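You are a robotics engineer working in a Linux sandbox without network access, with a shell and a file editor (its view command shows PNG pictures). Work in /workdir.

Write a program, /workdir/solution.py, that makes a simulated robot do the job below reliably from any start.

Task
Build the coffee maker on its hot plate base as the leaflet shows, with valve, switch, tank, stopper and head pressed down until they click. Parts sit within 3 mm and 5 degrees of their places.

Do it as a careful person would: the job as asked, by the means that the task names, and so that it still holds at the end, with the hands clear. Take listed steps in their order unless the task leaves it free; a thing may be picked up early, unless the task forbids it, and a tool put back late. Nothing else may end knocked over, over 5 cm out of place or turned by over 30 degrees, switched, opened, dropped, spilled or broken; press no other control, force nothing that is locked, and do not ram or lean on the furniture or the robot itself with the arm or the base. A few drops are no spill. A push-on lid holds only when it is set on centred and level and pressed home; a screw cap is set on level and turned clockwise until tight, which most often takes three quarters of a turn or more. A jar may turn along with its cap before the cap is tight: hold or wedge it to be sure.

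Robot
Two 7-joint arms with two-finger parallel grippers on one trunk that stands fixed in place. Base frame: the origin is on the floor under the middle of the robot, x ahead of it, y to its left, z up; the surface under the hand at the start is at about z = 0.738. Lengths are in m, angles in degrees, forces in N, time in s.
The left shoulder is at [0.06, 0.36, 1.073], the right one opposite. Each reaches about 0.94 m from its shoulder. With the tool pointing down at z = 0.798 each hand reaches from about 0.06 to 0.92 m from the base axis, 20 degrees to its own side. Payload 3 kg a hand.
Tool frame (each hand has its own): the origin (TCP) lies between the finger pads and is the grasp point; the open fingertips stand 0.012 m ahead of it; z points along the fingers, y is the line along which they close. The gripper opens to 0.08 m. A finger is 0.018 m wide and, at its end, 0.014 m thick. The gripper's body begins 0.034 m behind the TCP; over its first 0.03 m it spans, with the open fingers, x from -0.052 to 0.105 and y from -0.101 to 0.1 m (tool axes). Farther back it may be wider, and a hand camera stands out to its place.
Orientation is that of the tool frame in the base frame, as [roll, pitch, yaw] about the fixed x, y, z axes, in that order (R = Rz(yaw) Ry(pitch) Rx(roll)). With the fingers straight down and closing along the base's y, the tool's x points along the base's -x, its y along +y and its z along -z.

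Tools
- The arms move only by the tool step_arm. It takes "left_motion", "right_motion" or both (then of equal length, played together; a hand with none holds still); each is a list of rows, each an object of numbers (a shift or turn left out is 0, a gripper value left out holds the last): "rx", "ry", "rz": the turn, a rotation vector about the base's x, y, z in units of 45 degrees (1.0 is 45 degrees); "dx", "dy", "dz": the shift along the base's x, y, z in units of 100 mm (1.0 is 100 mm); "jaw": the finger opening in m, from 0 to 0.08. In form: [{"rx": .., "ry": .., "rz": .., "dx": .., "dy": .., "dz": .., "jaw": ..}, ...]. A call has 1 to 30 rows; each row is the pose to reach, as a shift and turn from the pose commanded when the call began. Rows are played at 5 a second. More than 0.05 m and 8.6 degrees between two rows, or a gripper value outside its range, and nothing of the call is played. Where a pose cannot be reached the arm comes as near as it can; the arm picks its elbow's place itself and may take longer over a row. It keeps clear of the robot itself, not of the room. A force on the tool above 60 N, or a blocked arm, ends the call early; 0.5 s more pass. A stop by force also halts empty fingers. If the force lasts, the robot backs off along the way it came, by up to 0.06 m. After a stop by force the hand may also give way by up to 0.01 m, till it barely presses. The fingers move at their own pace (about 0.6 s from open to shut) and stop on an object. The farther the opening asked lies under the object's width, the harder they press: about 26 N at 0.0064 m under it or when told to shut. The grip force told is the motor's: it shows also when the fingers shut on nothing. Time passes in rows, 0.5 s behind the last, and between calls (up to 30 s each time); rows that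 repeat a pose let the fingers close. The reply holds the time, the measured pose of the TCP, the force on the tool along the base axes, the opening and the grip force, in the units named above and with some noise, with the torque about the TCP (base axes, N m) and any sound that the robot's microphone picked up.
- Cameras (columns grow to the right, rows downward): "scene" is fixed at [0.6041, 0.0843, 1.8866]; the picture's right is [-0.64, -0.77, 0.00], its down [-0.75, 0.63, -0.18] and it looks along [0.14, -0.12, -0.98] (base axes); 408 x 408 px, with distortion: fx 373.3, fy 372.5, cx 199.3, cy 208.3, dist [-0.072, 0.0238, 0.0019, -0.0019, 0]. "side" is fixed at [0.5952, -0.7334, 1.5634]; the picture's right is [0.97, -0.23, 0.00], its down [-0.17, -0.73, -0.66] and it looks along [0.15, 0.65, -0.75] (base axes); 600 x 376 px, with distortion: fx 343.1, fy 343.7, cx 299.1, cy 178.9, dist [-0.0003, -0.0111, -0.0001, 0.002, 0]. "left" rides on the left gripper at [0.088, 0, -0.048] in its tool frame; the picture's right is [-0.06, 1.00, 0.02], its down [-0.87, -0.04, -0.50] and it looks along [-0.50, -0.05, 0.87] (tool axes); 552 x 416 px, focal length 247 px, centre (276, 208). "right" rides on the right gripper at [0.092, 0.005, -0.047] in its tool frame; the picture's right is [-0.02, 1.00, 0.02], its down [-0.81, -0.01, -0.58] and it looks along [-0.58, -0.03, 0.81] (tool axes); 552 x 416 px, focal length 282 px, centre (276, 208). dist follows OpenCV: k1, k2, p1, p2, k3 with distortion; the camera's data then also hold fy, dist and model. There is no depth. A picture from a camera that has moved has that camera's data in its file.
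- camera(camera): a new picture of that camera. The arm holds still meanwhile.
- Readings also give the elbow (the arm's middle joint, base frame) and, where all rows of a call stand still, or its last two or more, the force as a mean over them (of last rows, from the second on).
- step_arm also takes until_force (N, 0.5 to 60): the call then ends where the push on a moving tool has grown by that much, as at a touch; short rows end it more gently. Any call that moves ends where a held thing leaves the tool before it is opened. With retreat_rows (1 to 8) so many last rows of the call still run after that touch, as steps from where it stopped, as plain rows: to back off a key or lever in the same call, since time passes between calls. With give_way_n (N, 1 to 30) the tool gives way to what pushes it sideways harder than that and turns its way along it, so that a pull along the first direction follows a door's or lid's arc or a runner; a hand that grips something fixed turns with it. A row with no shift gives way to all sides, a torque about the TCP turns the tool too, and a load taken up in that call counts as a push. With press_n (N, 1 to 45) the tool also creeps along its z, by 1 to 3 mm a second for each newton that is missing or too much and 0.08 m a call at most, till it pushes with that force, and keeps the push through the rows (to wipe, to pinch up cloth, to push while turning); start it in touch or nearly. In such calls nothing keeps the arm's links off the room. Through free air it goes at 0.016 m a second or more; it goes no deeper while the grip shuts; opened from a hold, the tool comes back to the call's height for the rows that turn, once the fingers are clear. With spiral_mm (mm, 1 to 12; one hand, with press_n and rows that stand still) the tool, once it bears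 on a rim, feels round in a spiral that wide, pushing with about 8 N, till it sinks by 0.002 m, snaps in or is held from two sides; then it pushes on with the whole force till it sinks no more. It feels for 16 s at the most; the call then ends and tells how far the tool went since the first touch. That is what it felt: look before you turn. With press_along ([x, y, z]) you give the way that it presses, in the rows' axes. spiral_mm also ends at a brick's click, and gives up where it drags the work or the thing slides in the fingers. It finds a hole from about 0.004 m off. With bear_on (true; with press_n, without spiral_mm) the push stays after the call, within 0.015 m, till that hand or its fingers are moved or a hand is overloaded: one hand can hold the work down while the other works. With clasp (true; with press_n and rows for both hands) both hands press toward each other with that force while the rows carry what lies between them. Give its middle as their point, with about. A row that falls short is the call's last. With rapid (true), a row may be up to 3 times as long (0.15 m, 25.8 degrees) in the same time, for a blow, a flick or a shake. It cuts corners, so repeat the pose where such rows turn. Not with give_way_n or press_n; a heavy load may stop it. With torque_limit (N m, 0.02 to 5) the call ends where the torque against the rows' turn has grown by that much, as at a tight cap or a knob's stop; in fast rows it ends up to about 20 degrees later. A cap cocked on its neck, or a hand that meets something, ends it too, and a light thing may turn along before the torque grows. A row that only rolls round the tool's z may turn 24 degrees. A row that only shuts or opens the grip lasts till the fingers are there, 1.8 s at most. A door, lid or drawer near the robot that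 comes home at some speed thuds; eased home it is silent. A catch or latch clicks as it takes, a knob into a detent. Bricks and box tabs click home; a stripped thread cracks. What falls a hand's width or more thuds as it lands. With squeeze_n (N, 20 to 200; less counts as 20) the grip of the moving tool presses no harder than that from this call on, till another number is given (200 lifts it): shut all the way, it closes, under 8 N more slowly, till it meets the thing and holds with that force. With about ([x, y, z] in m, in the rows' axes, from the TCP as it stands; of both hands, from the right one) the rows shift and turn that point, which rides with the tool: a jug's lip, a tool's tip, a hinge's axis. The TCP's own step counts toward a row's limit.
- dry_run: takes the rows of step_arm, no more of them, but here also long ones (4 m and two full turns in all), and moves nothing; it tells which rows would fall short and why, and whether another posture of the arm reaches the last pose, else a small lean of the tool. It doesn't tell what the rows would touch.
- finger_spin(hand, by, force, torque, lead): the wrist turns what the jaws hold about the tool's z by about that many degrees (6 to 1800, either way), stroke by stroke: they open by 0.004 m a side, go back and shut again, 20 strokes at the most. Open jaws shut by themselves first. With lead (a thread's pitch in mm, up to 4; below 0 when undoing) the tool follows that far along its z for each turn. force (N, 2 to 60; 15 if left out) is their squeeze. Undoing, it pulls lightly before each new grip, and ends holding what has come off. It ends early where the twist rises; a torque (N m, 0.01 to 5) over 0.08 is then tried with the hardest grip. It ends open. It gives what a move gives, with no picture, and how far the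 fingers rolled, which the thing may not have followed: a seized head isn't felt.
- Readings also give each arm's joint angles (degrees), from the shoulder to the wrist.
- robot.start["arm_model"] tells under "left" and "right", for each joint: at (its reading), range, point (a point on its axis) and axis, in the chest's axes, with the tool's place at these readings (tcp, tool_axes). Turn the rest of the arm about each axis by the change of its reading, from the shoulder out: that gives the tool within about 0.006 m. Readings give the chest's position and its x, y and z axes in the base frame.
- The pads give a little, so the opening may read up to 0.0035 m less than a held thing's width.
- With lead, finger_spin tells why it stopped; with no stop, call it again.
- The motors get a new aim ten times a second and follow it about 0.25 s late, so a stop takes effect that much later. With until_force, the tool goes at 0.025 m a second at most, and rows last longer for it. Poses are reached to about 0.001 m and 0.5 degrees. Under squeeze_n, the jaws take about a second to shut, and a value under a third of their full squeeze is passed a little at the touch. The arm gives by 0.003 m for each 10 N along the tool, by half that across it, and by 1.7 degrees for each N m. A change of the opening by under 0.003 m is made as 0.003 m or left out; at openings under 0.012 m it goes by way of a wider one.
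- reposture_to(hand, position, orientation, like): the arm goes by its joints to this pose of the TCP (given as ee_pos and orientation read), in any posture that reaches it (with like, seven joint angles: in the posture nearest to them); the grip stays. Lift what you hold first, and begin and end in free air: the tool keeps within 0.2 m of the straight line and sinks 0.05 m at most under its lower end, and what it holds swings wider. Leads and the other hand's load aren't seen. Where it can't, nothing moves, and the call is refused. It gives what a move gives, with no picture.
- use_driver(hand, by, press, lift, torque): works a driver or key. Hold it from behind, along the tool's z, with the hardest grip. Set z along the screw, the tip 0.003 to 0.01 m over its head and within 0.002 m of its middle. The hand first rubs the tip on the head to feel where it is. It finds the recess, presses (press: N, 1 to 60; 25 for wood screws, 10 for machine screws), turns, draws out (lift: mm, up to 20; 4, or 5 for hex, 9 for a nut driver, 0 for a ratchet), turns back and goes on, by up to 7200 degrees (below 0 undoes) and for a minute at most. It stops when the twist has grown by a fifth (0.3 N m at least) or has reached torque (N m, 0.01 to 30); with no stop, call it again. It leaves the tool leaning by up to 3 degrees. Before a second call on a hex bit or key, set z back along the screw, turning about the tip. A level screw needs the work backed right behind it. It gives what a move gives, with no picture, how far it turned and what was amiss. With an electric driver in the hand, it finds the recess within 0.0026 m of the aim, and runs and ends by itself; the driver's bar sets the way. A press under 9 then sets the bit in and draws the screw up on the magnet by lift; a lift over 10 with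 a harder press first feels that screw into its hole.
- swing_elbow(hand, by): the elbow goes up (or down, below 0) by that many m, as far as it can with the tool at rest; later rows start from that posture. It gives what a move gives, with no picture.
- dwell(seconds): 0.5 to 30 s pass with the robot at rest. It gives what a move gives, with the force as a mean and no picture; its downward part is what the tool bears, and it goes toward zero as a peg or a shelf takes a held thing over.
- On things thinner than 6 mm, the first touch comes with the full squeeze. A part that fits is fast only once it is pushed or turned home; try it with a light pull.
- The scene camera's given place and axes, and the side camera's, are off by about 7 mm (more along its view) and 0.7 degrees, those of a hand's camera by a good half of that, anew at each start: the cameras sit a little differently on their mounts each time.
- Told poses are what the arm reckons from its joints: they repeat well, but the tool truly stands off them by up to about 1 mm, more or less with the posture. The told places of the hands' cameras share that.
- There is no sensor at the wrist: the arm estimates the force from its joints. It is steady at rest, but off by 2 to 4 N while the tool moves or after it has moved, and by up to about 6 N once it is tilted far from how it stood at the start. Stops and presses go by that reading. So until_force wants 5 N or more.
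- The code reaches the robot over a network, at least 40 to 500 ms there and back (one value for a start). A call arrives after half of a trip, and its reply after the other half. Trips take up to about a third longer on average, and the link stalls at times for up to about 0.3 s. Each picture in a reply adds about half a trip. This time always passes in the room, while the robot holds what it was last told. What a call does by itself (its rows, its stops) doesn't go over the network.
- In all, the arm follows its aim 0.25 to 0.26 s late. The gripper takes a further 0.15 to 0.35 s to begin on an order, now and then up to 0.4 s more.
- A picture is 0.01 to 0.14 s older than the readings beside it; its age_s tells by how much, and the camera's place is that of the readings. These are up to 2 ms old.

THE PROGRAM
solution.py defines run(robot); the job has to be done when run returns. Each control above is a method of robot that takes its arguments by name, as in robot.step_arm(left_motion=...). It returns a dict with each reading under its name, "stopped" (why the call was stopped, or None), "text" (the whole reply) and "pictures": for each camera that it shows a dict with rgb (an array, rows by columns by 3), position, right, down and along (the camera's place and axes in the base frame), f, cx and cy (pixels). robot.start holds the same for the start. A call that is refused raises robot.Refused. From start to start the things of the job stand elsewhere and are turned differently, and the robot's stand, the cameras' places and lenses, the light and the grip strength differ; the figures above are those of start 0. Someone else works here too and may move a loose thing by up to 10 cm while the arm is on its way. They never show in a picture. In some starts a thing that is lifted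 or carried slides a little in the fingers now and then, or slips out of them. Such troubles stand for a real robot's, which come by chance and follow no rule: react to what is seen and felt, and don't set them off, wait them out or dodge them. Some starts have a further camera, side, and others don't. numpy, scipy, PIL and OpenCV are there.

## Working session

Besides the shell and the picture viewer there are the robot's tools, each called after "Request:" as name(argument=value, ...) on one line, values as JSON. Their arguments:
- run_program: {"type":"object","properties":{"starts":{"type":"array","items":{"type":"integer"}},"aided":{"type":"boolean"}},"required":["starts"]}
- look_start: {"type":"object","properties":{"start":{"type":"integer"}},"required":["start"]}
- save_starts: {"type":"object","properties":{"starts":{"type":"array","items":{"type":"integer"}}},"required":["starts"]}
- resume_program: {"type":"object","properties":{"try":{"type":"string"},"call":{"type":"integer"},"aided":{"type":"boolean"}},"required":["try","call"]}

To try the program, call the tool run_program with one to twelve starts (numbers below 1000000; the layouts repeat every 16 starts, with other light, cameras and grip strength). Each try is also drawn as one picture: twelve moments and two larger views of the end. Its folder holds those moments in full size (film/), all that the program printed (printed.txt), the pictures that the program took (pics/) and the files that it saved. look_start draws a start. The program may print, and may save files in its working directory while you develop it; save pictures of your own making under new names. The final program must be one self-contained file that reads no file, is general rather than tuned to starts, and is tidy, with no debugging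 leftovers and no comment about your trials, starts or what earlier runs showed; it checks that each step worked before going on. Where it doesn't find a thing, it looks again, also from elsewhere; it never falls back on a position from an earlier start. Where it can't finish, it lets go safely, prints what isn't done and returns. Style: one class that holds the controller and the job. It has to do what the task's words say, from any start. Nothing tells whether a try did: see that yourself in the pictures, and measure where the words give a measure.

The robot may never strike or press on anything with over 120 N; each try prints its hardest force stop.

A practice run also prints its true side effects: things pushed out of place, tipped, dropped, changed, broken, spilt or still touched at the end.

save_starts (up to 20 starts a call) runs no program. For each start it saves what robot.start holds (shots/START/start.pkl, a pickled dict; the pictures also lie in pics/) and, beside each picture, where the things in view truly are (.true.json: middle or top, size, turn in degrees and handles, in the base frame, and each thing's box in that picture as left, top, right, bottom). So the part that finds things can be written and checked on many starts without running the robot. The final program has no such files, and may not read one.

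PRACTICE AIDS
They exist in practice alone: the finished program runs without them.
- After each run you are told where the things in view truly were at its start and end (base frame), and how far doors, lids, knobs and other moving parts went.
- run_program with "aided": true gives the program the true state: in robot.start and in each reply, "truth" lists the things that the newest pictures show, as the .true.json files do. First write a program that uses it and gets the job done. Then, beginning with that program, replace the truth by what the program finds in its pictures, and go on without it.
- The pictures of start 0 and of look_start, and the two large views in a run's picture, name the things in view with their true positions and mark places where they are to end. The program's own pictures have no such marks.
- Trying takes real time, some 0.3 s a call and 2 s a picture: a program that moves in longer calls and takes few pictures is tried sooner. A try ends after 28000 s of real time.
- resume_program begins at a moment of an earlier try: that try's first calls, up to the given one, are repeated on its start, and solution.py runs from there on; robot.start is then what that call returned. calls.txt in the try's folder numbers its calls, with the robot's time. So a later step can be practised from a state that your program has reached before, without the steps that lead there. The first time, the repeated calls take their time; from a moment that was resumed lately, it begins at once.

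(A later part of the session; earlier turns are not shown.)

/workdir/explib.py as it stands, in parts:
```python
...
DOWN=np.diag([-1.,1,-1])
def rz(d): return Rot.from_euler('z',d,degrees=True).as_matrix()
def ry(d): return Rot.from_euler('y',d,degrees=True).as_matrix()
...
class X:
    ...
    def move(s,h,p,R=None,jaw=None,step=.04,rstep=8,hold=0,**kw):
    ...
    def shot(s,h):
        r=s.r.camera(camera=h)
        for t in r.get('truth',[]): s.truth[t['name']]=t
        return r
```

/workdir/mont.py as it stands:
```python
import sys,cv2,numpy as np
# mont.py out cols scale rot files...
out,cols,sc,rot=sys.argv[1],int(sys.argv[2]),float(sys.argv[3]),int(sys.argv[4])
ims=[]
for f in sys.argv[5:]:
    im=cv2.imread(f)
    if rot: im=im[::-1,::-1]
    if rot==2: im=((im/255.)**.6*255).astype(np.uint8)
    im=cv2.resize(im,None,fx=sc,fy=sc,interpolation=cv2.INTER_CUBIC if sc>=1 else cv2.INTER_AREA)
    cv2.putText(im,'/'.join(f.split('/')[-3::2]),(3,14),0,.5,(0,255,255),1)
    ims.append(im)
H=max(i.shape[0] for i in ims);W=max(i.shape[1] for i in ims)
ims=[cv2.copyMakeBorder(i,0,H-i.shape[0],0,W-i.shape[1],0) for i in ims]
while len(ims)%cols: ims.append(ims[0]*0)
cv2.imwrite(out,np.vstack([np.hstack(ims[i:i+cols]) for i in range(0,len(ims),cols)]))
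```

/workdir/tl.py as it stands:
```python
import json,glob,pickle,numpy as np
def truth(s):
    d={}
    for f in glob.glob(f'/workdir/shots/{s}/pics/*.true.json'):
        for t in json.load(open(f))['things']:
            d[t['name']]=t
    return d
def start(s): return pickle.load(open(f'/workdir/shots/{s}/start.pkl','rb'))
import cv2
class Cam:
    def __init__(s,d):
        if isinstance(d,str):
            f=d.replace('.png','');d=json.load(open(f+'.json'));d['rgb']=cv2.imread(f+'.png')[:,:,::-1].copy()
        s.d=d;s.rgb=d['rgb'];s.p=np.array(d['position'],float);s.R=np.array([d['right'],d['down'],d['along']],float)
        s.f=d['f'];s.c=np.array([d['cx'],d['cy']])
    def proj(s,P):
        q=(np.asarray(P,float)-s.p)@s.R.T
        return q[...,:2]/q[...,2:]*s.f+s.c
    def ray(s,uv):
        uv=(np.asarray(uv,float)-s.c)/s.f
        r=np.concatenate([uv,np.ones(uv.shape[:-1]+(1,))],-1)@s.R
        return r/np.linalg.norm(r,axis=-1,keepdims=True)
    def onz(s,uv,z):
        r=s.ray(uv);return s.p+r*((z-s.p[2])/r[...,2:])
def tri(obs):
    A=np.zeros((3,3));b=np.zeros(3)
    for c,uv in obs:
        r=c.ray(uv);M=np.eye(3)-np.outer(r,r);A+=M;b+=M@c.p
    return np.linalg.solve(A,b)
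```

View /workdir/pics/m.png

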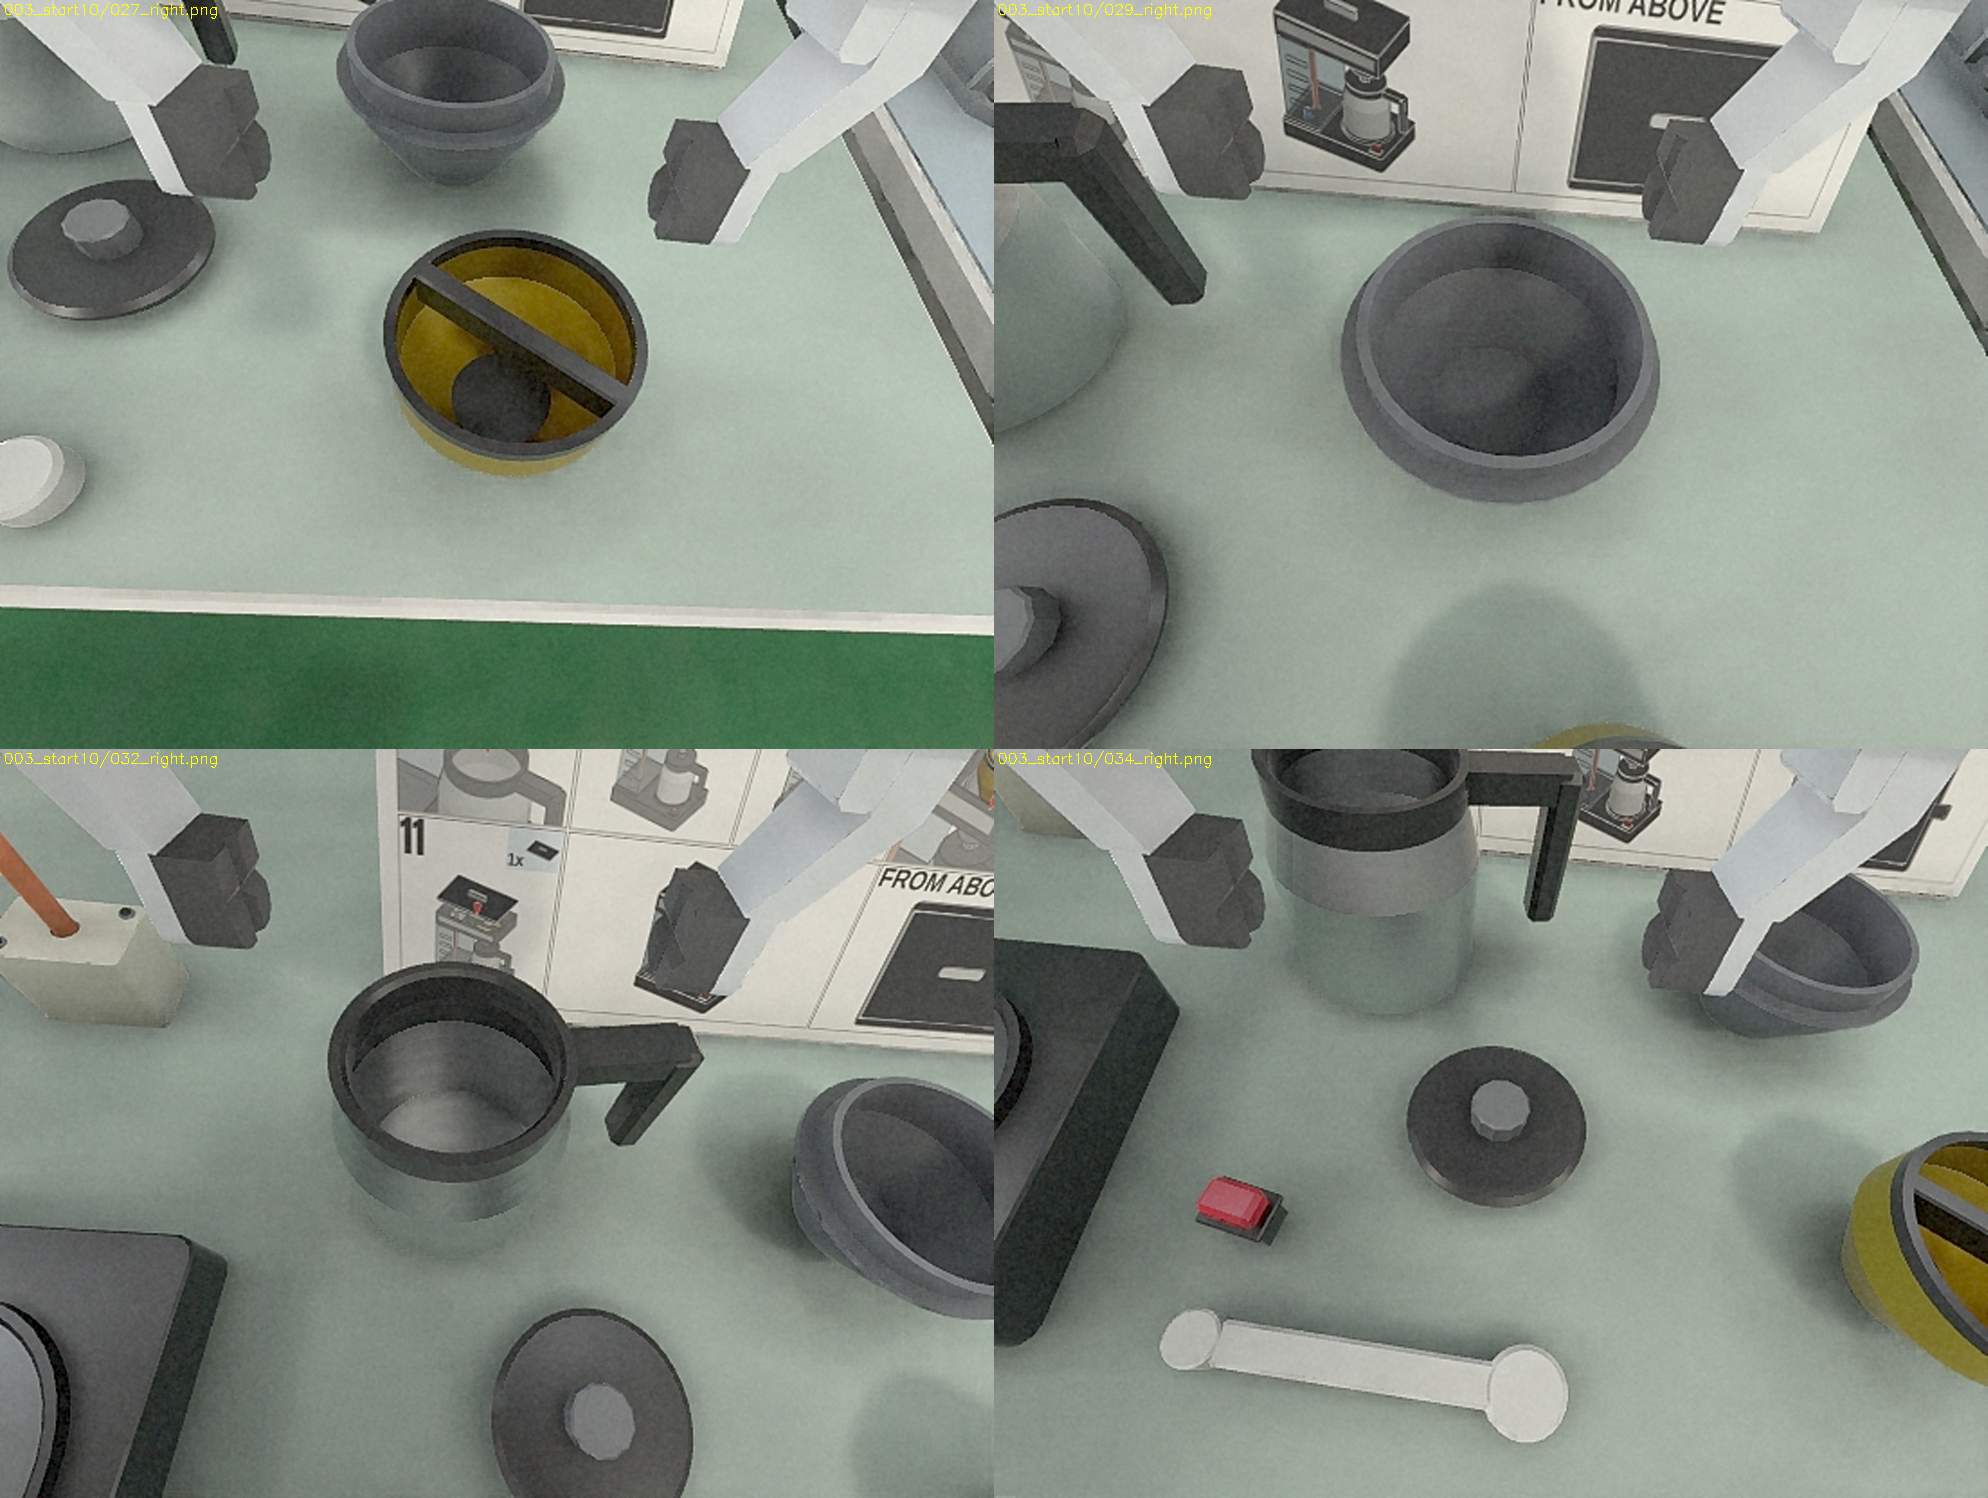

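View /workdir/pics/m2.png

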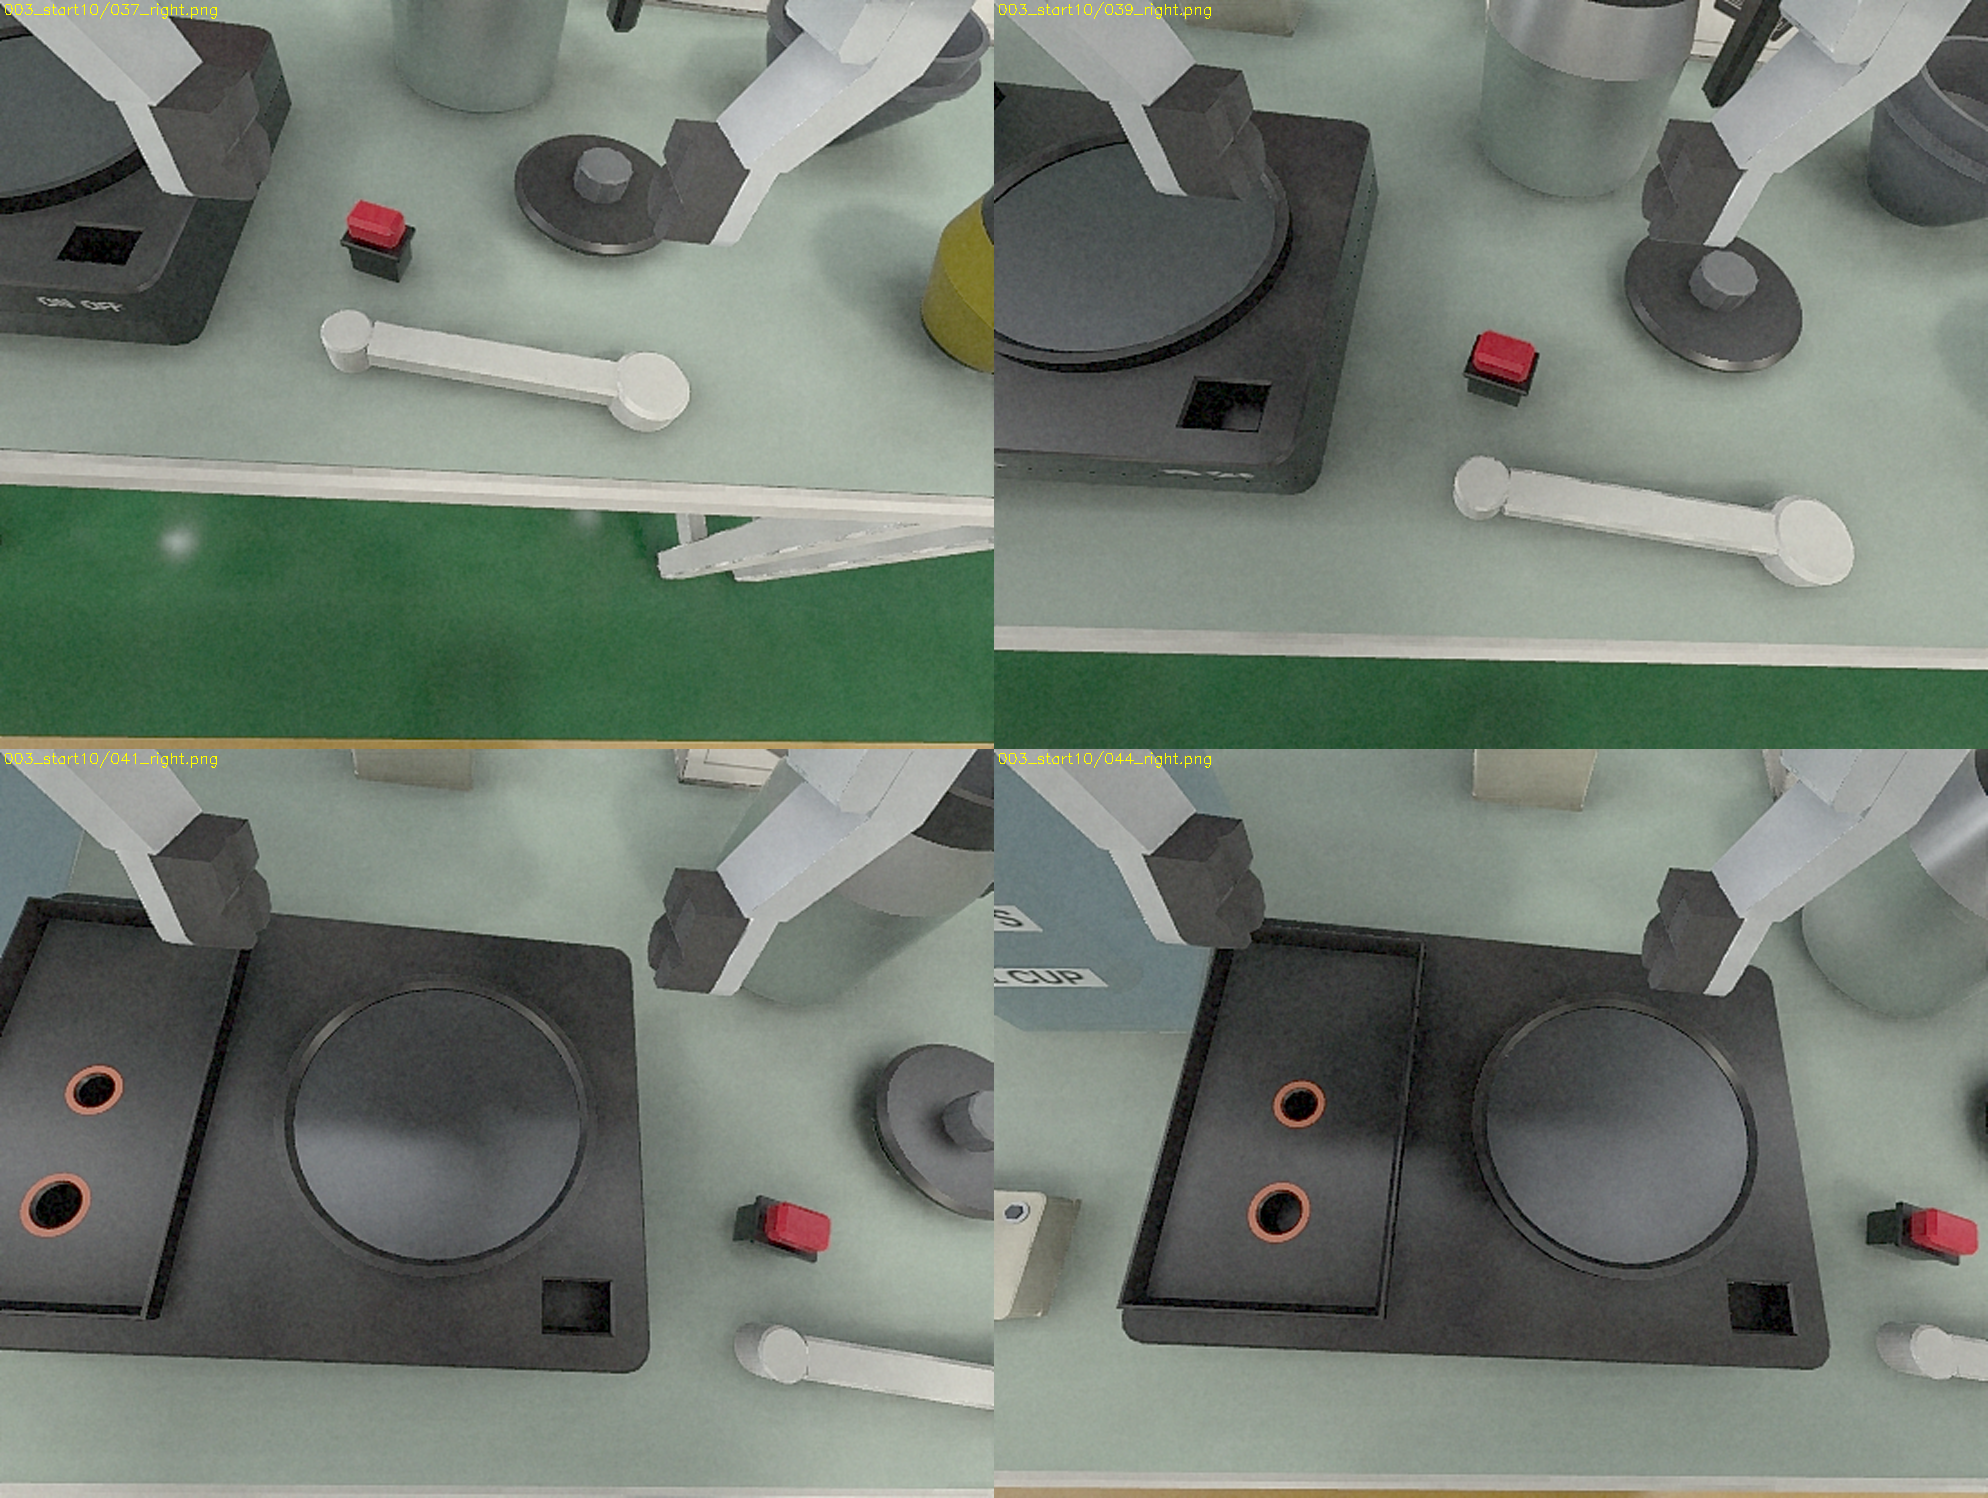

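View /workdir/pics/m3.png

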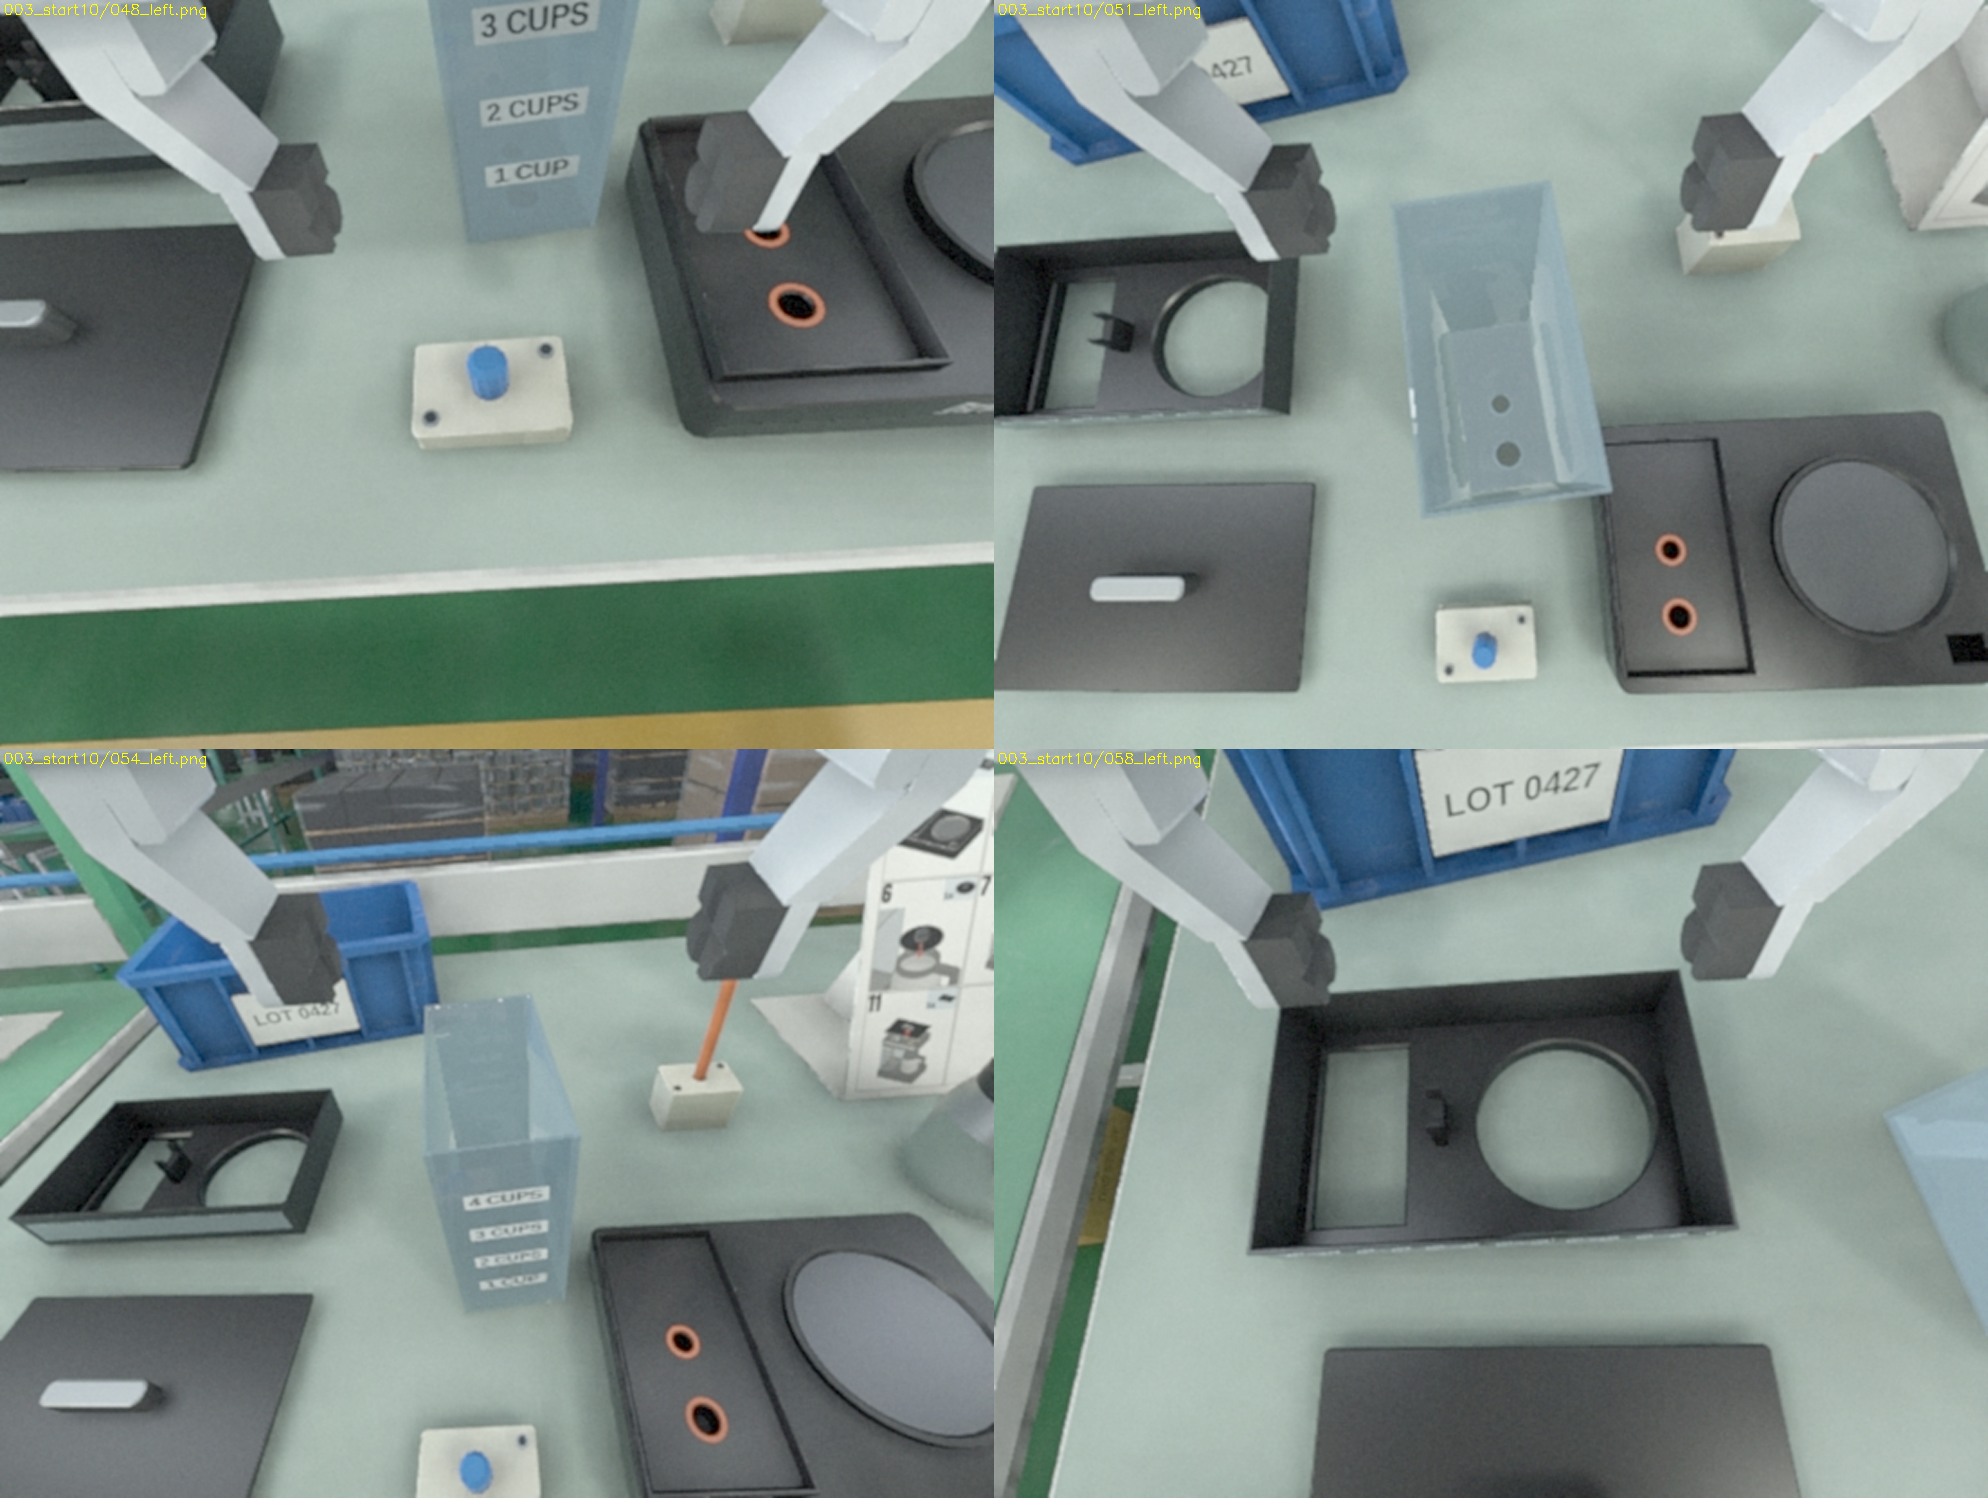

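View /workdir/pics/m4.png

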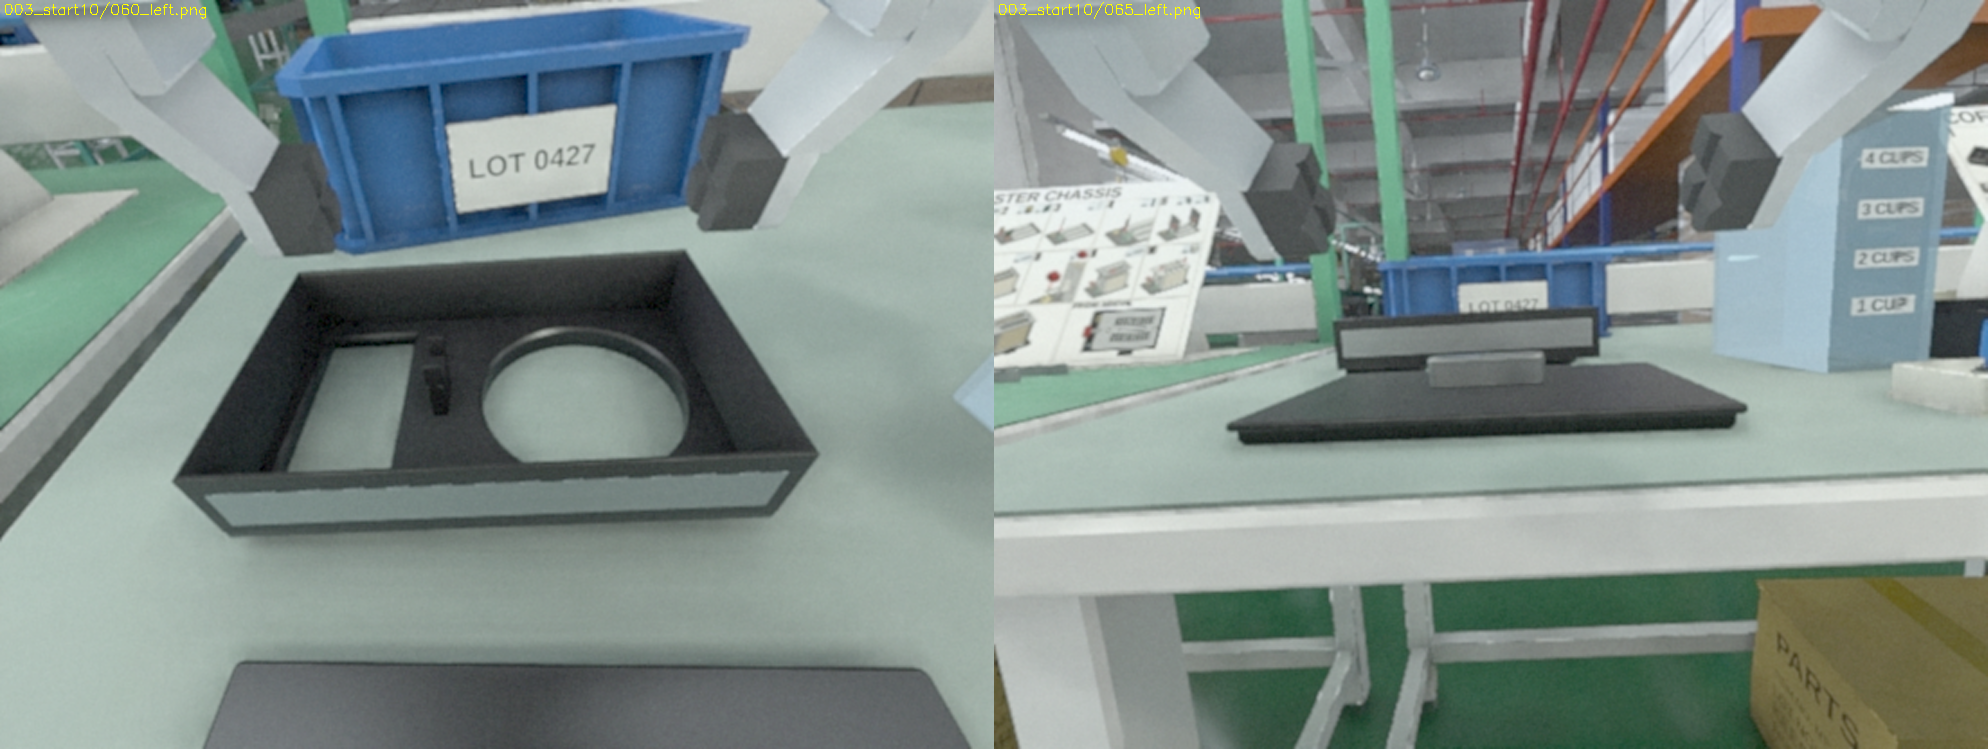

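```bash
cd /workdir
cat explib.py > solution.py; cat >> solution.py <<'E'
def run(robot):
    x=X(robot)
    T={k:np.array(v['centre']) for k,v in x.truth.items()}
    x.move('left',[.45,.45,1.1],DOWN)
    for h,sg in(('right',1),('left',-1)):
        for p,yaw,tilt in [((.62,-.05,1.02),0,15),((.66,-.0,1.0),60,0),((.62,-.1,1.0),110,0),((.62,-.05,1.0),180,-25),((.6,-.25,.95),180,-30),((.68,-.25,.95),180,0),((.68,-.3,.95),90,0),((.68,-.25,.98),0,20),((.66,-.2,.98),-80,0),((.6,-.05,1.0),-60,0),((.55,-.1,.98),0,-20)]:
            p=np.array(p); p[1]=p[1]*sg+(.12 if sg<0 else 0)
            x.move(h,p,ry(tilt)@rz(yaw*sg)@DOWN,hold=2); x.shot(h)
        x.move(h,[.5,-.35*sg,1.1],DOWN)
    for y in (-.35,-.2,-.05,.1):
        x.move('right',[.53,y,.85],rz(15)@ry(-40)@DOWN)
        x.move('right',[.54,y,.80],rz(15)@ry(-40)@DOWN,hold=2); x.shot('right')
    x.move('right',[.5,-.2,1.05],DOWN)
    x.move('right',[.55,-.02,1.1],rz(90)@ry(-56)@DOWN)
    for yaw,jaw in((0,.08),(-90,.08),(-90,0),(-180,0)):
        x.move('left',[.55,.17,1.0],rz(yaw)@DOWN,jaw=jaw,hold=4); x.shot('right')
    x.shot('left')
    print(robot.dry_run(left_motion=[dict(dx=1,rz=1),dict(dx=5,rz=2)]))
    print({k:v for k,v in x.last.items()})
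E
```

```text
(no output)
```

Request:
run_program(starts=[10], aided=true)

```text
start 10: the program ran to its end; ended at 114 s after 71 calls; force stops 0; side effects: none; picture: runs/004_start10/film.png
truly, at the start (base frame, m): hot plate base middle [0.651, 0.054, 0.755], turned -90.0 degrees; riser tube middle [0.857, 0.046, 0.839], turned -89.0 degrees; steel jug middle [0.776, -0.159, 0.782], turned -79.0 degrees; filter cone middle [0.761, -0.333, 0.764], turned -75.0 degrees; mesh filter middle [0.619, -0.365, 0.762], turned -122.0 degrees; spray arm middle [0.578, -0.161, 0.743], turned -96.0 degrees; top cover middle [0.638, 0.444, 0.748], turned -92.0 degrees; inlet valve middle [0.599, 0.231, 0.755], turned -89.0 degrees; rocker switch middle [0.625, -0.11, 0.749], turned -105.0 degrees; water tank middle [0.746, 0.216, 0.813], turned -84.0 degrees; jug stopper middle [0.672, -0.2, 0.747], turned -72.0 degrees; brew head middle [0.806, 0.463, 0.759], turned -90.0 degrees; leaflet middle [0.96, -0.297, 0.865], turned -88.0 degrees
truly, at the end (base frame, m): hot plate base middle [0.651, 0.054, 0.755], turned -90.0 degrees; riser tube middle [0.857, 0.046, 0.839], turned -89.0 degrees; steel jug middle [0.776, -0.159, 0.782], turned -79.0 degrees; filter cone middle [0.761, -0.333, 0.764], turned -75.0 degrees; mesh filter middle [0.619, -0.365, 0.762], turned -122.0 degrees; spray arm middle [0.578, -0.161, 0.743], turned -96.0 degrees; top cover middle [0.638, 0.444, 0.748], turned -92.0 degrees; inlet valve middle [0.599, 0.231, 0.755], turned -89.0 degrees; rocker switch middle [0.625, -0.11, 0.749], turned -105.0 degrees; water tank middle [0.746, 0.216, 0.813], turned -84.0 degrees; jug stopper middle [0.672, -0.2,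 0.747], turned -72.0 degrees; brew head middle [0.806, 0.463, 0.759], turned -90.0 degrees
, 2.55, 1.82], 'left_wrist_torque': [-0.52, 0.02, 0.01], 'left_width': 0.0, 'left_finger_force': 26.0, 'left_joint angles': [25.7, 1.1, -4.5, 128.3, -0.1, 50.5, -158.6], 'left_elbow': [0.1428, 0.3272, 1.387], 'right_ee_pos': [0.5255, 0.0, 0.9006], 'right_orientation': [178.2, 31.1, -164.4], 'right_wrist_force': [0.8, -0.3, 1.9], 'right_mean force': [0.83, -0.32, 1.84], 'right_wrist_torque': [-0.05, 0.3, 0.2], 'right_width': 0.0801, 'right_finger_force': 0.1, 'right_joint angles': [-121.6, -29.7, 164.4, 103.7, 161.9, -20.4, -133.9], 'right_elbow': [0.1971, -0.18, 1.3079], "left joints allow a turn about the tool's z of": [50.0, -270.0], 'chest position': [-0.0, -0.0, 1.073], 'chest axes': [[1.0, 0.0, 0.0], [0.0, 1.0, 0.0], [0.0, 0.0, 1.0]], 'truth': [{'name': 'hot plate base', 'centre': [0.651, 0.054, 0.755], 'size': [0.211, 0.147, 0.04], 'yaw': -90.0, 'tilt': 0, 'foot_top_z': [0.735, 0.775]}, {'name': 'riser tube', 'centre': [0.857, 0.046, 0.839], 'size': [0.01, 0.01, 0.201], 'yaw': -89.0, 'tilt': 0, 'foot_top_z': [0.738, 0.94]}, {'name': 'steel jug', 'centre': [0.776, -0.159, 0.782], 'size': [0.128, 0.088, 0.093], 'yaw': -79.0, 'tilt': 0, 'foot_top_z': [0.735, 0.828]}, {'name': 'filter cone', 'centre': [0.761, -0.333, 0.764], 'size': [0.104, 0.104, 0.057], 'yaw': -75.0, 'tilt': 0, 'foot_top_z': [0.735, 0.792]}, {'name': 'mesh filter', 'centre': [0.619, -0.365, 0.762], 'size': [0.081, 0.081, 0.053], 'yaw': -122.0, 'tilt': 0, 'foot_top_z': [0.735, 0.788]}, {'name': 'spray arm', 'centre': [0.578, -0.161, 0.743], 'size': [0.129, 0.027, 0.015], 'yaw': -96.0, 'tilt': 0, 'foot_top_z': [0.735, 0.75]}, {'name': 'top cover', 'centre': [0.638, 0.444, 0.748], 'size': [0.198, 0.125, 0.026], 'yaw':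 -92.0, 'tilt': 0, 'foot_top_z': [0.735, 0.762]}, {'name': 'inlet valve', 'centre': [0.599, 0.231, 0.755], 'size': [0.015, 0.015, 0.033], 'yaw': -89.0, 'tilt': 0, 'foot_top_z': [0.738, 0.771]}, {'name': 'rocker switch', 'centre': [0.625, -0.11, 0.749], 'size': [0.023, 0.018, 0.028], 'yaw': -105.0, 'tilt': 0, 'foot_top_z': [0.735, 0.764]}, {'name': 'water tank', 'centre': [0.746, 0.216, 0.813], 'size': [0.064, 0.121, 0.156], 'yaw': -84.0, 'tilt': 0, 'foot_top_z': [0.735, 0.892]}, {'name': 'jug stopper', 'centre': [0.672, -0.2, 0.747], 'size': [0.076, 0.076, 0.023], 'yaw': -72.0, 'tilt': 0, 'foot_top_z': [0.735, 0.758]}, {'name': 'brew head', 'centre': [0.806, 0.463, 0.759], 'size': [0.198, 0.125, 0.047], 'yaw': -90.0, 'tilt': 0, 'foot_top_z': [0.735, 0.782]}], 'pictures': {}}
```

Request:
save_starts(starts=[16,17,18,26,32,33])

```text
shots/16: start.pkl, pics/000_scene.true.json, pics/000_right.true.json, pics/000_left.true.json, pics/000_side.true.json
shots/17: start.pkl, pics/000_scene.true.json, pics/000_right.true.json, pics/000_left.true.json, pics/000_side.true.json
shots/18: start.pkl, pics/000_scene.true.json, pics/000_right.true.json, pics/000_left.true.json, pics/000_side.true.json
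shots/26: start.pkl, pics/000_scene.true.json, pics/000_right.true.json, pics/000_left.true.json, pics/000_side.true.json
shots/32: start.pkl, pics/000_scene.true.json, pics/000_right.true.json, pics/000_left.true.json, pics/000_side.true.json
shots/33: start.pkl, pics/000_scene.true.json, pics/000_right.true.json, pics/000_left.true.json, pics/000_side.true.json
```

```bash
cd /workdir; python3 -c "
from tl import *
for s in (0,16,32,1,17,33,10,26):
    t=truth(s); print(s,[(t[n]['centre'],t[n]['size'][0],t[n]['yaw']) for n in('hot plate base','steel jug')], list(start(s)['pictures']))
"; grep -E "^MOVE|joint angles|reach|stop" runs/004*/printed.txt | cut -c1-220| awk '/^MOVE/{h=$2; printf "\n%s",$0; next} $0~"^"h{printf " | %s",$0}' | sed 's/{} \[\]//; s/_joint angles//'; echo; tail -2 runs/004*/printed.txt | head -1 | cut -c1-1500; ls runs/004*/pics/*.png | xargs -n1 basename | tr '\n' ' '
```

```text
0 [([0.697, -0.018, 0.758], 0.203, -119.0), ([0.799, -0.245, 0.783], 0.123, -102.0)] ['scene', 'right', 'left', 'side']
16 [([0.697, -0.018, 0.758], 0.203, -119.0), ([0.799, -0.245, 0.783], 0.123, -102.0)] ['scene', 'right', 'left', 'side']
32 [([0.697, -0.018, 0.758], 0.203, -119.0), ([0.799, -0.245, 0.783], 0.123, -102.0)] ['scene', 'right', 'left', 'side']
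1 [([0.701, 0.149, 0.76], 0.207, -69.0), ([0.801, -0.027, 0.786], 0.126, -68.0)] ['scene', 'right', 'left', 'side']
17 [([0.701, 0.149, 0.76], 0.207, -69.0), ([0.801, -0.027, 0.786], 0.126, -68.0)] ['scene', 'right', 'left', 'side']
33 [([0.701, 0.149, 0.76], 0.207, -69.0), ([0.801, -0.028, 0.786], 0.126, -68.0)] ['scene', 'right', 'left', 'side']
10 [([0.651, 0.054, 0.755], 0.211, -90.0), ([0.776, -0.159, 0.782], 0.128, -79.0)] ['scene', 'right', 'left', 'side']
26 [([0.651, 0.054, 0.755], 0.211, -90.0), ([0.776, -0.159, 0.782], 0.128, -79.0)] ['scene', 'right', 'left', 'side']

MOVE left [0.45 0.45 1.1 ]  | left: [-3.1, -27.7, -9.1, 141.9, -4.4, 65.5, -9.4]
MOVE right [ 0.62 -0.05  1.02]  | right: [18.1, 27.2, 11.1, 86.6, 1.9, 79.8, 27.9]
MOVE right [0.66 0.   1.  ]  | right: [16.5, 31.6, 18.4, 85.9, -10.8, 64.2, -22.8]
MOVE right [ 0.62 -0.1   1.  ]  | right: [1.0, 17.4, 25.9, 108.2, -9.1, 56.3, -79.1]
MOVE right [ 0.62 -0.05  1.  ]  | right: [2.0, 14.3, 28.7, 119.3, -38.3, 30.9, -121.0]
MOVE right [ 0.6  -0.25  0.95]  | right: [-11.3, 6.0, 17.2, 140.9, -49.6, 5.8, -126.4]
MOVE right [ 0.68 -0.25  0.95]  | right: [-17.8, 24.6, 30.5, 107.6, -15.6, 51.9, -159.8]
MOVE right [ 0.68 -0.3   0.95]  | right: [-9.4, 21.2, 16.0, 109.4, -7.3, 50.4, -79.7]
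MOVE right [ 0.68 -0.25  0.98]  | right: [5.8, 31.6, 4.3, 84.5, 1.0, 83.6, 9.7]
MOVE right [ 0.66 -0.2   0.98]  | right: [20.2, 17.9, -5.7, 108.6, 2.0, 53.5, 93.8]
MOVE right [ 0.6  -0.05  1.  ]  | right: [28.2, 16.6, 1.8, 107.1, -0.5, 56.2, 90.1]
MOVE right [ 0.55 -0.1   0.98]  | right: [25.8, 2.2, 2.6, 136.0, -21.9, 25.7, 46.6]
MOVE right [ 0.5  -0.35  1.1 ]  | right: [15.4, -20.7, -12.9, 135.7, -4.8, 64.3, 5.3]
MOVE left [0.62 0.17 1.02]  | left: [11.1, 18.5, 7.1, 99.2, 2.3, 76.6, 17.1]
MOVE left [0.66 0.12 1.  ]  | left: [9.0, 21.4, 14.5, 100.9, -6.2, 58.7, -34.3]
MOVE left [0.62 0.22 1.  ]  | left: [-3.4, 9.7, 18.0, 117.6, -3.6, 53.1, -93.5]
MOVE left [0.62 0.17 1.  ]  | left: [-2.8, 5.0, 21.2, 131.9, -26.2, 21.4, -139.6]
MOVE left [0.6  0.37 0.95]  | left: [-21.2, 4.1, 18.6, 147.4, -7.6, -1.2, -175.3]
MOVE left [0.68 0.37 0.95]  | left: [-18.5, 21.0, 19.0, 110.1, -9.0, 50.2, -174.9]
MOVE left [0.68 0.42 0.95]  | left: [-10.8, 20.5, 5.5, 109.5, -2.2, 50.1, -94.1]
MOVE left [0.68 0.37 0.98]  | left: [3.6, 29.8, -5.6, 87.5, 2.3, 82.7, -2.6]
MOVE left [0.66 0.32 0.98]  | left: [17.6, 15.1, -14.5, 113.3, 4.8, 52.2, 80.6]
MOVE left [0.6  0.17 1.  ]  | left: [25.8, 8.6, -6.7, 118.8, 1.3, 52.6, 78.5]
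MOVE left [0.55 0.22 0.98]  | left: [23.6, -5.1, -8.1, 146.0, -17.0, 20.5, 30.3]
MOVE left [0.5  0.35 1.1 ]  | left: [22.0, -21.4, -19.1, 135.7, -7.3, 64.4, 7.1]
MOVE right [ 0.53 -0.35  0.85]  | right: [-94.6, -43.4, 105.7, 149.3, 132.8, 42.2, -110.6]
MOVE right [ 0.54 -0.35  0.8 ]  | right: [-102.8, -50.5, 115.4, 145.3, 140.2, 46.2, -112.9]
MOVE right [ 0.53 -0.2   0.85]  | right: [-83.3, -40.9, 114.9, 140.3, 140.0, 22.9, -102.0]
MOVE right [ 0.54 -0.2   0.8 ]  | right: [-89.1, -50.1, 121.2, 136.8, 146.3, 28.5, -102.6]
MOVE right [ 0.53 -0.05  0.85]  | right: [-86.0, -42.4, 130.4, 122.2, 138.0, 4.4, -90.6]
MOVE right [ 0.54 -0.05  0.8 ]  | right: [-87.5, -52.0, 131.3, 119.0, 142.9, 9.8, -89.9]
MOVE right [0.53 0.1  0.85]  | right: [-107.5, -46.8, 161.6, 93.2, 129.6, -20.2, -87.2]
MOVE right [0.54 0.1  0.8 ]  | right: [-105.2, -54.4, 157.9, 90.6, 129.0, -15.7, -82.1]
MOVE right [ 0.5  -0.2   1.05]  | right: [-121.2, -34.7, 164.7, 99.1, 161.1, -25.3, -126.3] | right hand out of reach, approached as far as the arm can: row 4 (row 4: joint 3, 5 at its end (1 is at the shoulder); short by 0.029 m and 4.0 degrees)
MOVE right [ 0.55 -0.02  1.1 ]  | right: [-121.6, -29.7, 164.4, 103.8, 161.9, -20.4, -134.0] | right hand out of reach, approached as far as the arm can: row 2 (row 2: joint 3, 5 at its end (1 is at the shoulder); short by 0.021 m and 8.0 degrees)
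MOVE left [0.55 0.17 1.  ]  | left: [30.0, 1.0, -8.8, 128.6, 0.2, 50.3, 20.9]
MOVE left [0.55 0.17 1.  ]  | left: [27.8, 1.2, -6.7, 128.2, 0.2, 50.7, -69.1]
MOVE left [0.55 0.17 1.  ]  | left: [27.8, 1.2, -6.7, 128.2, 0.2, 50.7, -69.1]
MOVE left [0.55 0.17 1.  ]  | left: [25.7, 1.1, -4.5, 128.3, -0.1, 50.5, -158.6]
{'stopped': None, 'text': 'left hand would fall short: row 2 (row 2: the arm is stretched; short by 0.218 m and 24.0 degrees; no clear posture reaches the last pose from here)', 'left hand would fall short': 'row 2 (row 2: the arm is stretched; short by 0.218 m and 24.0 degrees; no clear posture reaches the last pose from here)', 'truth': [{'name': 'hot plate base', 'centre': [0.651, 0.054, 0.755], 'size': [0.211, 0.147, 0.04], 'yaw': -90.0, 'tilt': 0, 'foot_top_z': [0.735, 0.775]}, {'name': 'riser tube', 'centre': [0.857, 0.046, 0.839], 'size': [0.01, 0.01, 0.201], 'yaw': -89.0, 'tilt': 0, 'foot_top_z': [0.738, 0.94]}, {'name': 'steel jug', 'centre': [0.776, -0.159, 0.782], 'size': [0.128, 0.088, 0.093], 'yaw': -79.0, 'tilt': 0, 'foot_top_z': [0.735, 0.828]}, {'name': 'filter cone', 'centre': [0.761, -0.333, 0.764], 'size': [0.104, 0.104, 0.057], 'yaw': -75.0, 'tilt': 0, 'foot_top_z': [0.735, 0.792]}, {'name': 'mesh filter', 'centre': [0.619, -0.365, 0.762], 'size': [0.081, 0.081, 0.053], 'yaw': -122.0, 'tilt': 0, 'foot_top_z': [0.735, 0.788]}, {'name': 'spray arm', 'centre': [0.578, -0.161, 0.743], 'size': [0.129, 0.027, 0.015], 'yaw': -96.0, 'tilt': 0, 'foot_top_z': [0.735, 0.75]}, {'name': 'top cover', 'centre': [0.638, 0.444, 0.748], 'size': [0.198, 0.125, 0.026], 'yaw': -92.0, 'tilt': 0, 'foot_top_z': [0.735, 0.762]}, {'name': 'inlet valve', 'centre': [0.599, 0.231, 0.755], 'size': [0.015, 0.015, 0.033], 'yaw': -89.0, 'tilt': 0, 'foot_top_z': [0.738, 0.771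]}, {'name': '
000_left.png 000_right.png 000_scene.png 000_side.png 003_right.png 006_right.png 008_right.png 011_right.png 013_right.png 016_right.png 018_right.png 021_right.png 023_right.png 026_right.png 028_right.png 032_left.png 035_left.png 037_left.png 040_left.png 042_left.png 045_left.png 047_left.png 050_left.png 052_left.png 055_left.png 057_left.png 063_right.png 066_right.png 070_right.png 074_right.png 079_right.png 081_right.png 084_right.png 086_right.png 087_left.png 
```

```bash
cd /workdir
python3 mont.py pics/m.png 2 1.8 2 runs/004*/pics/{063_right,066_right,070_right,087_left}.png
```

```text
(no output)
```

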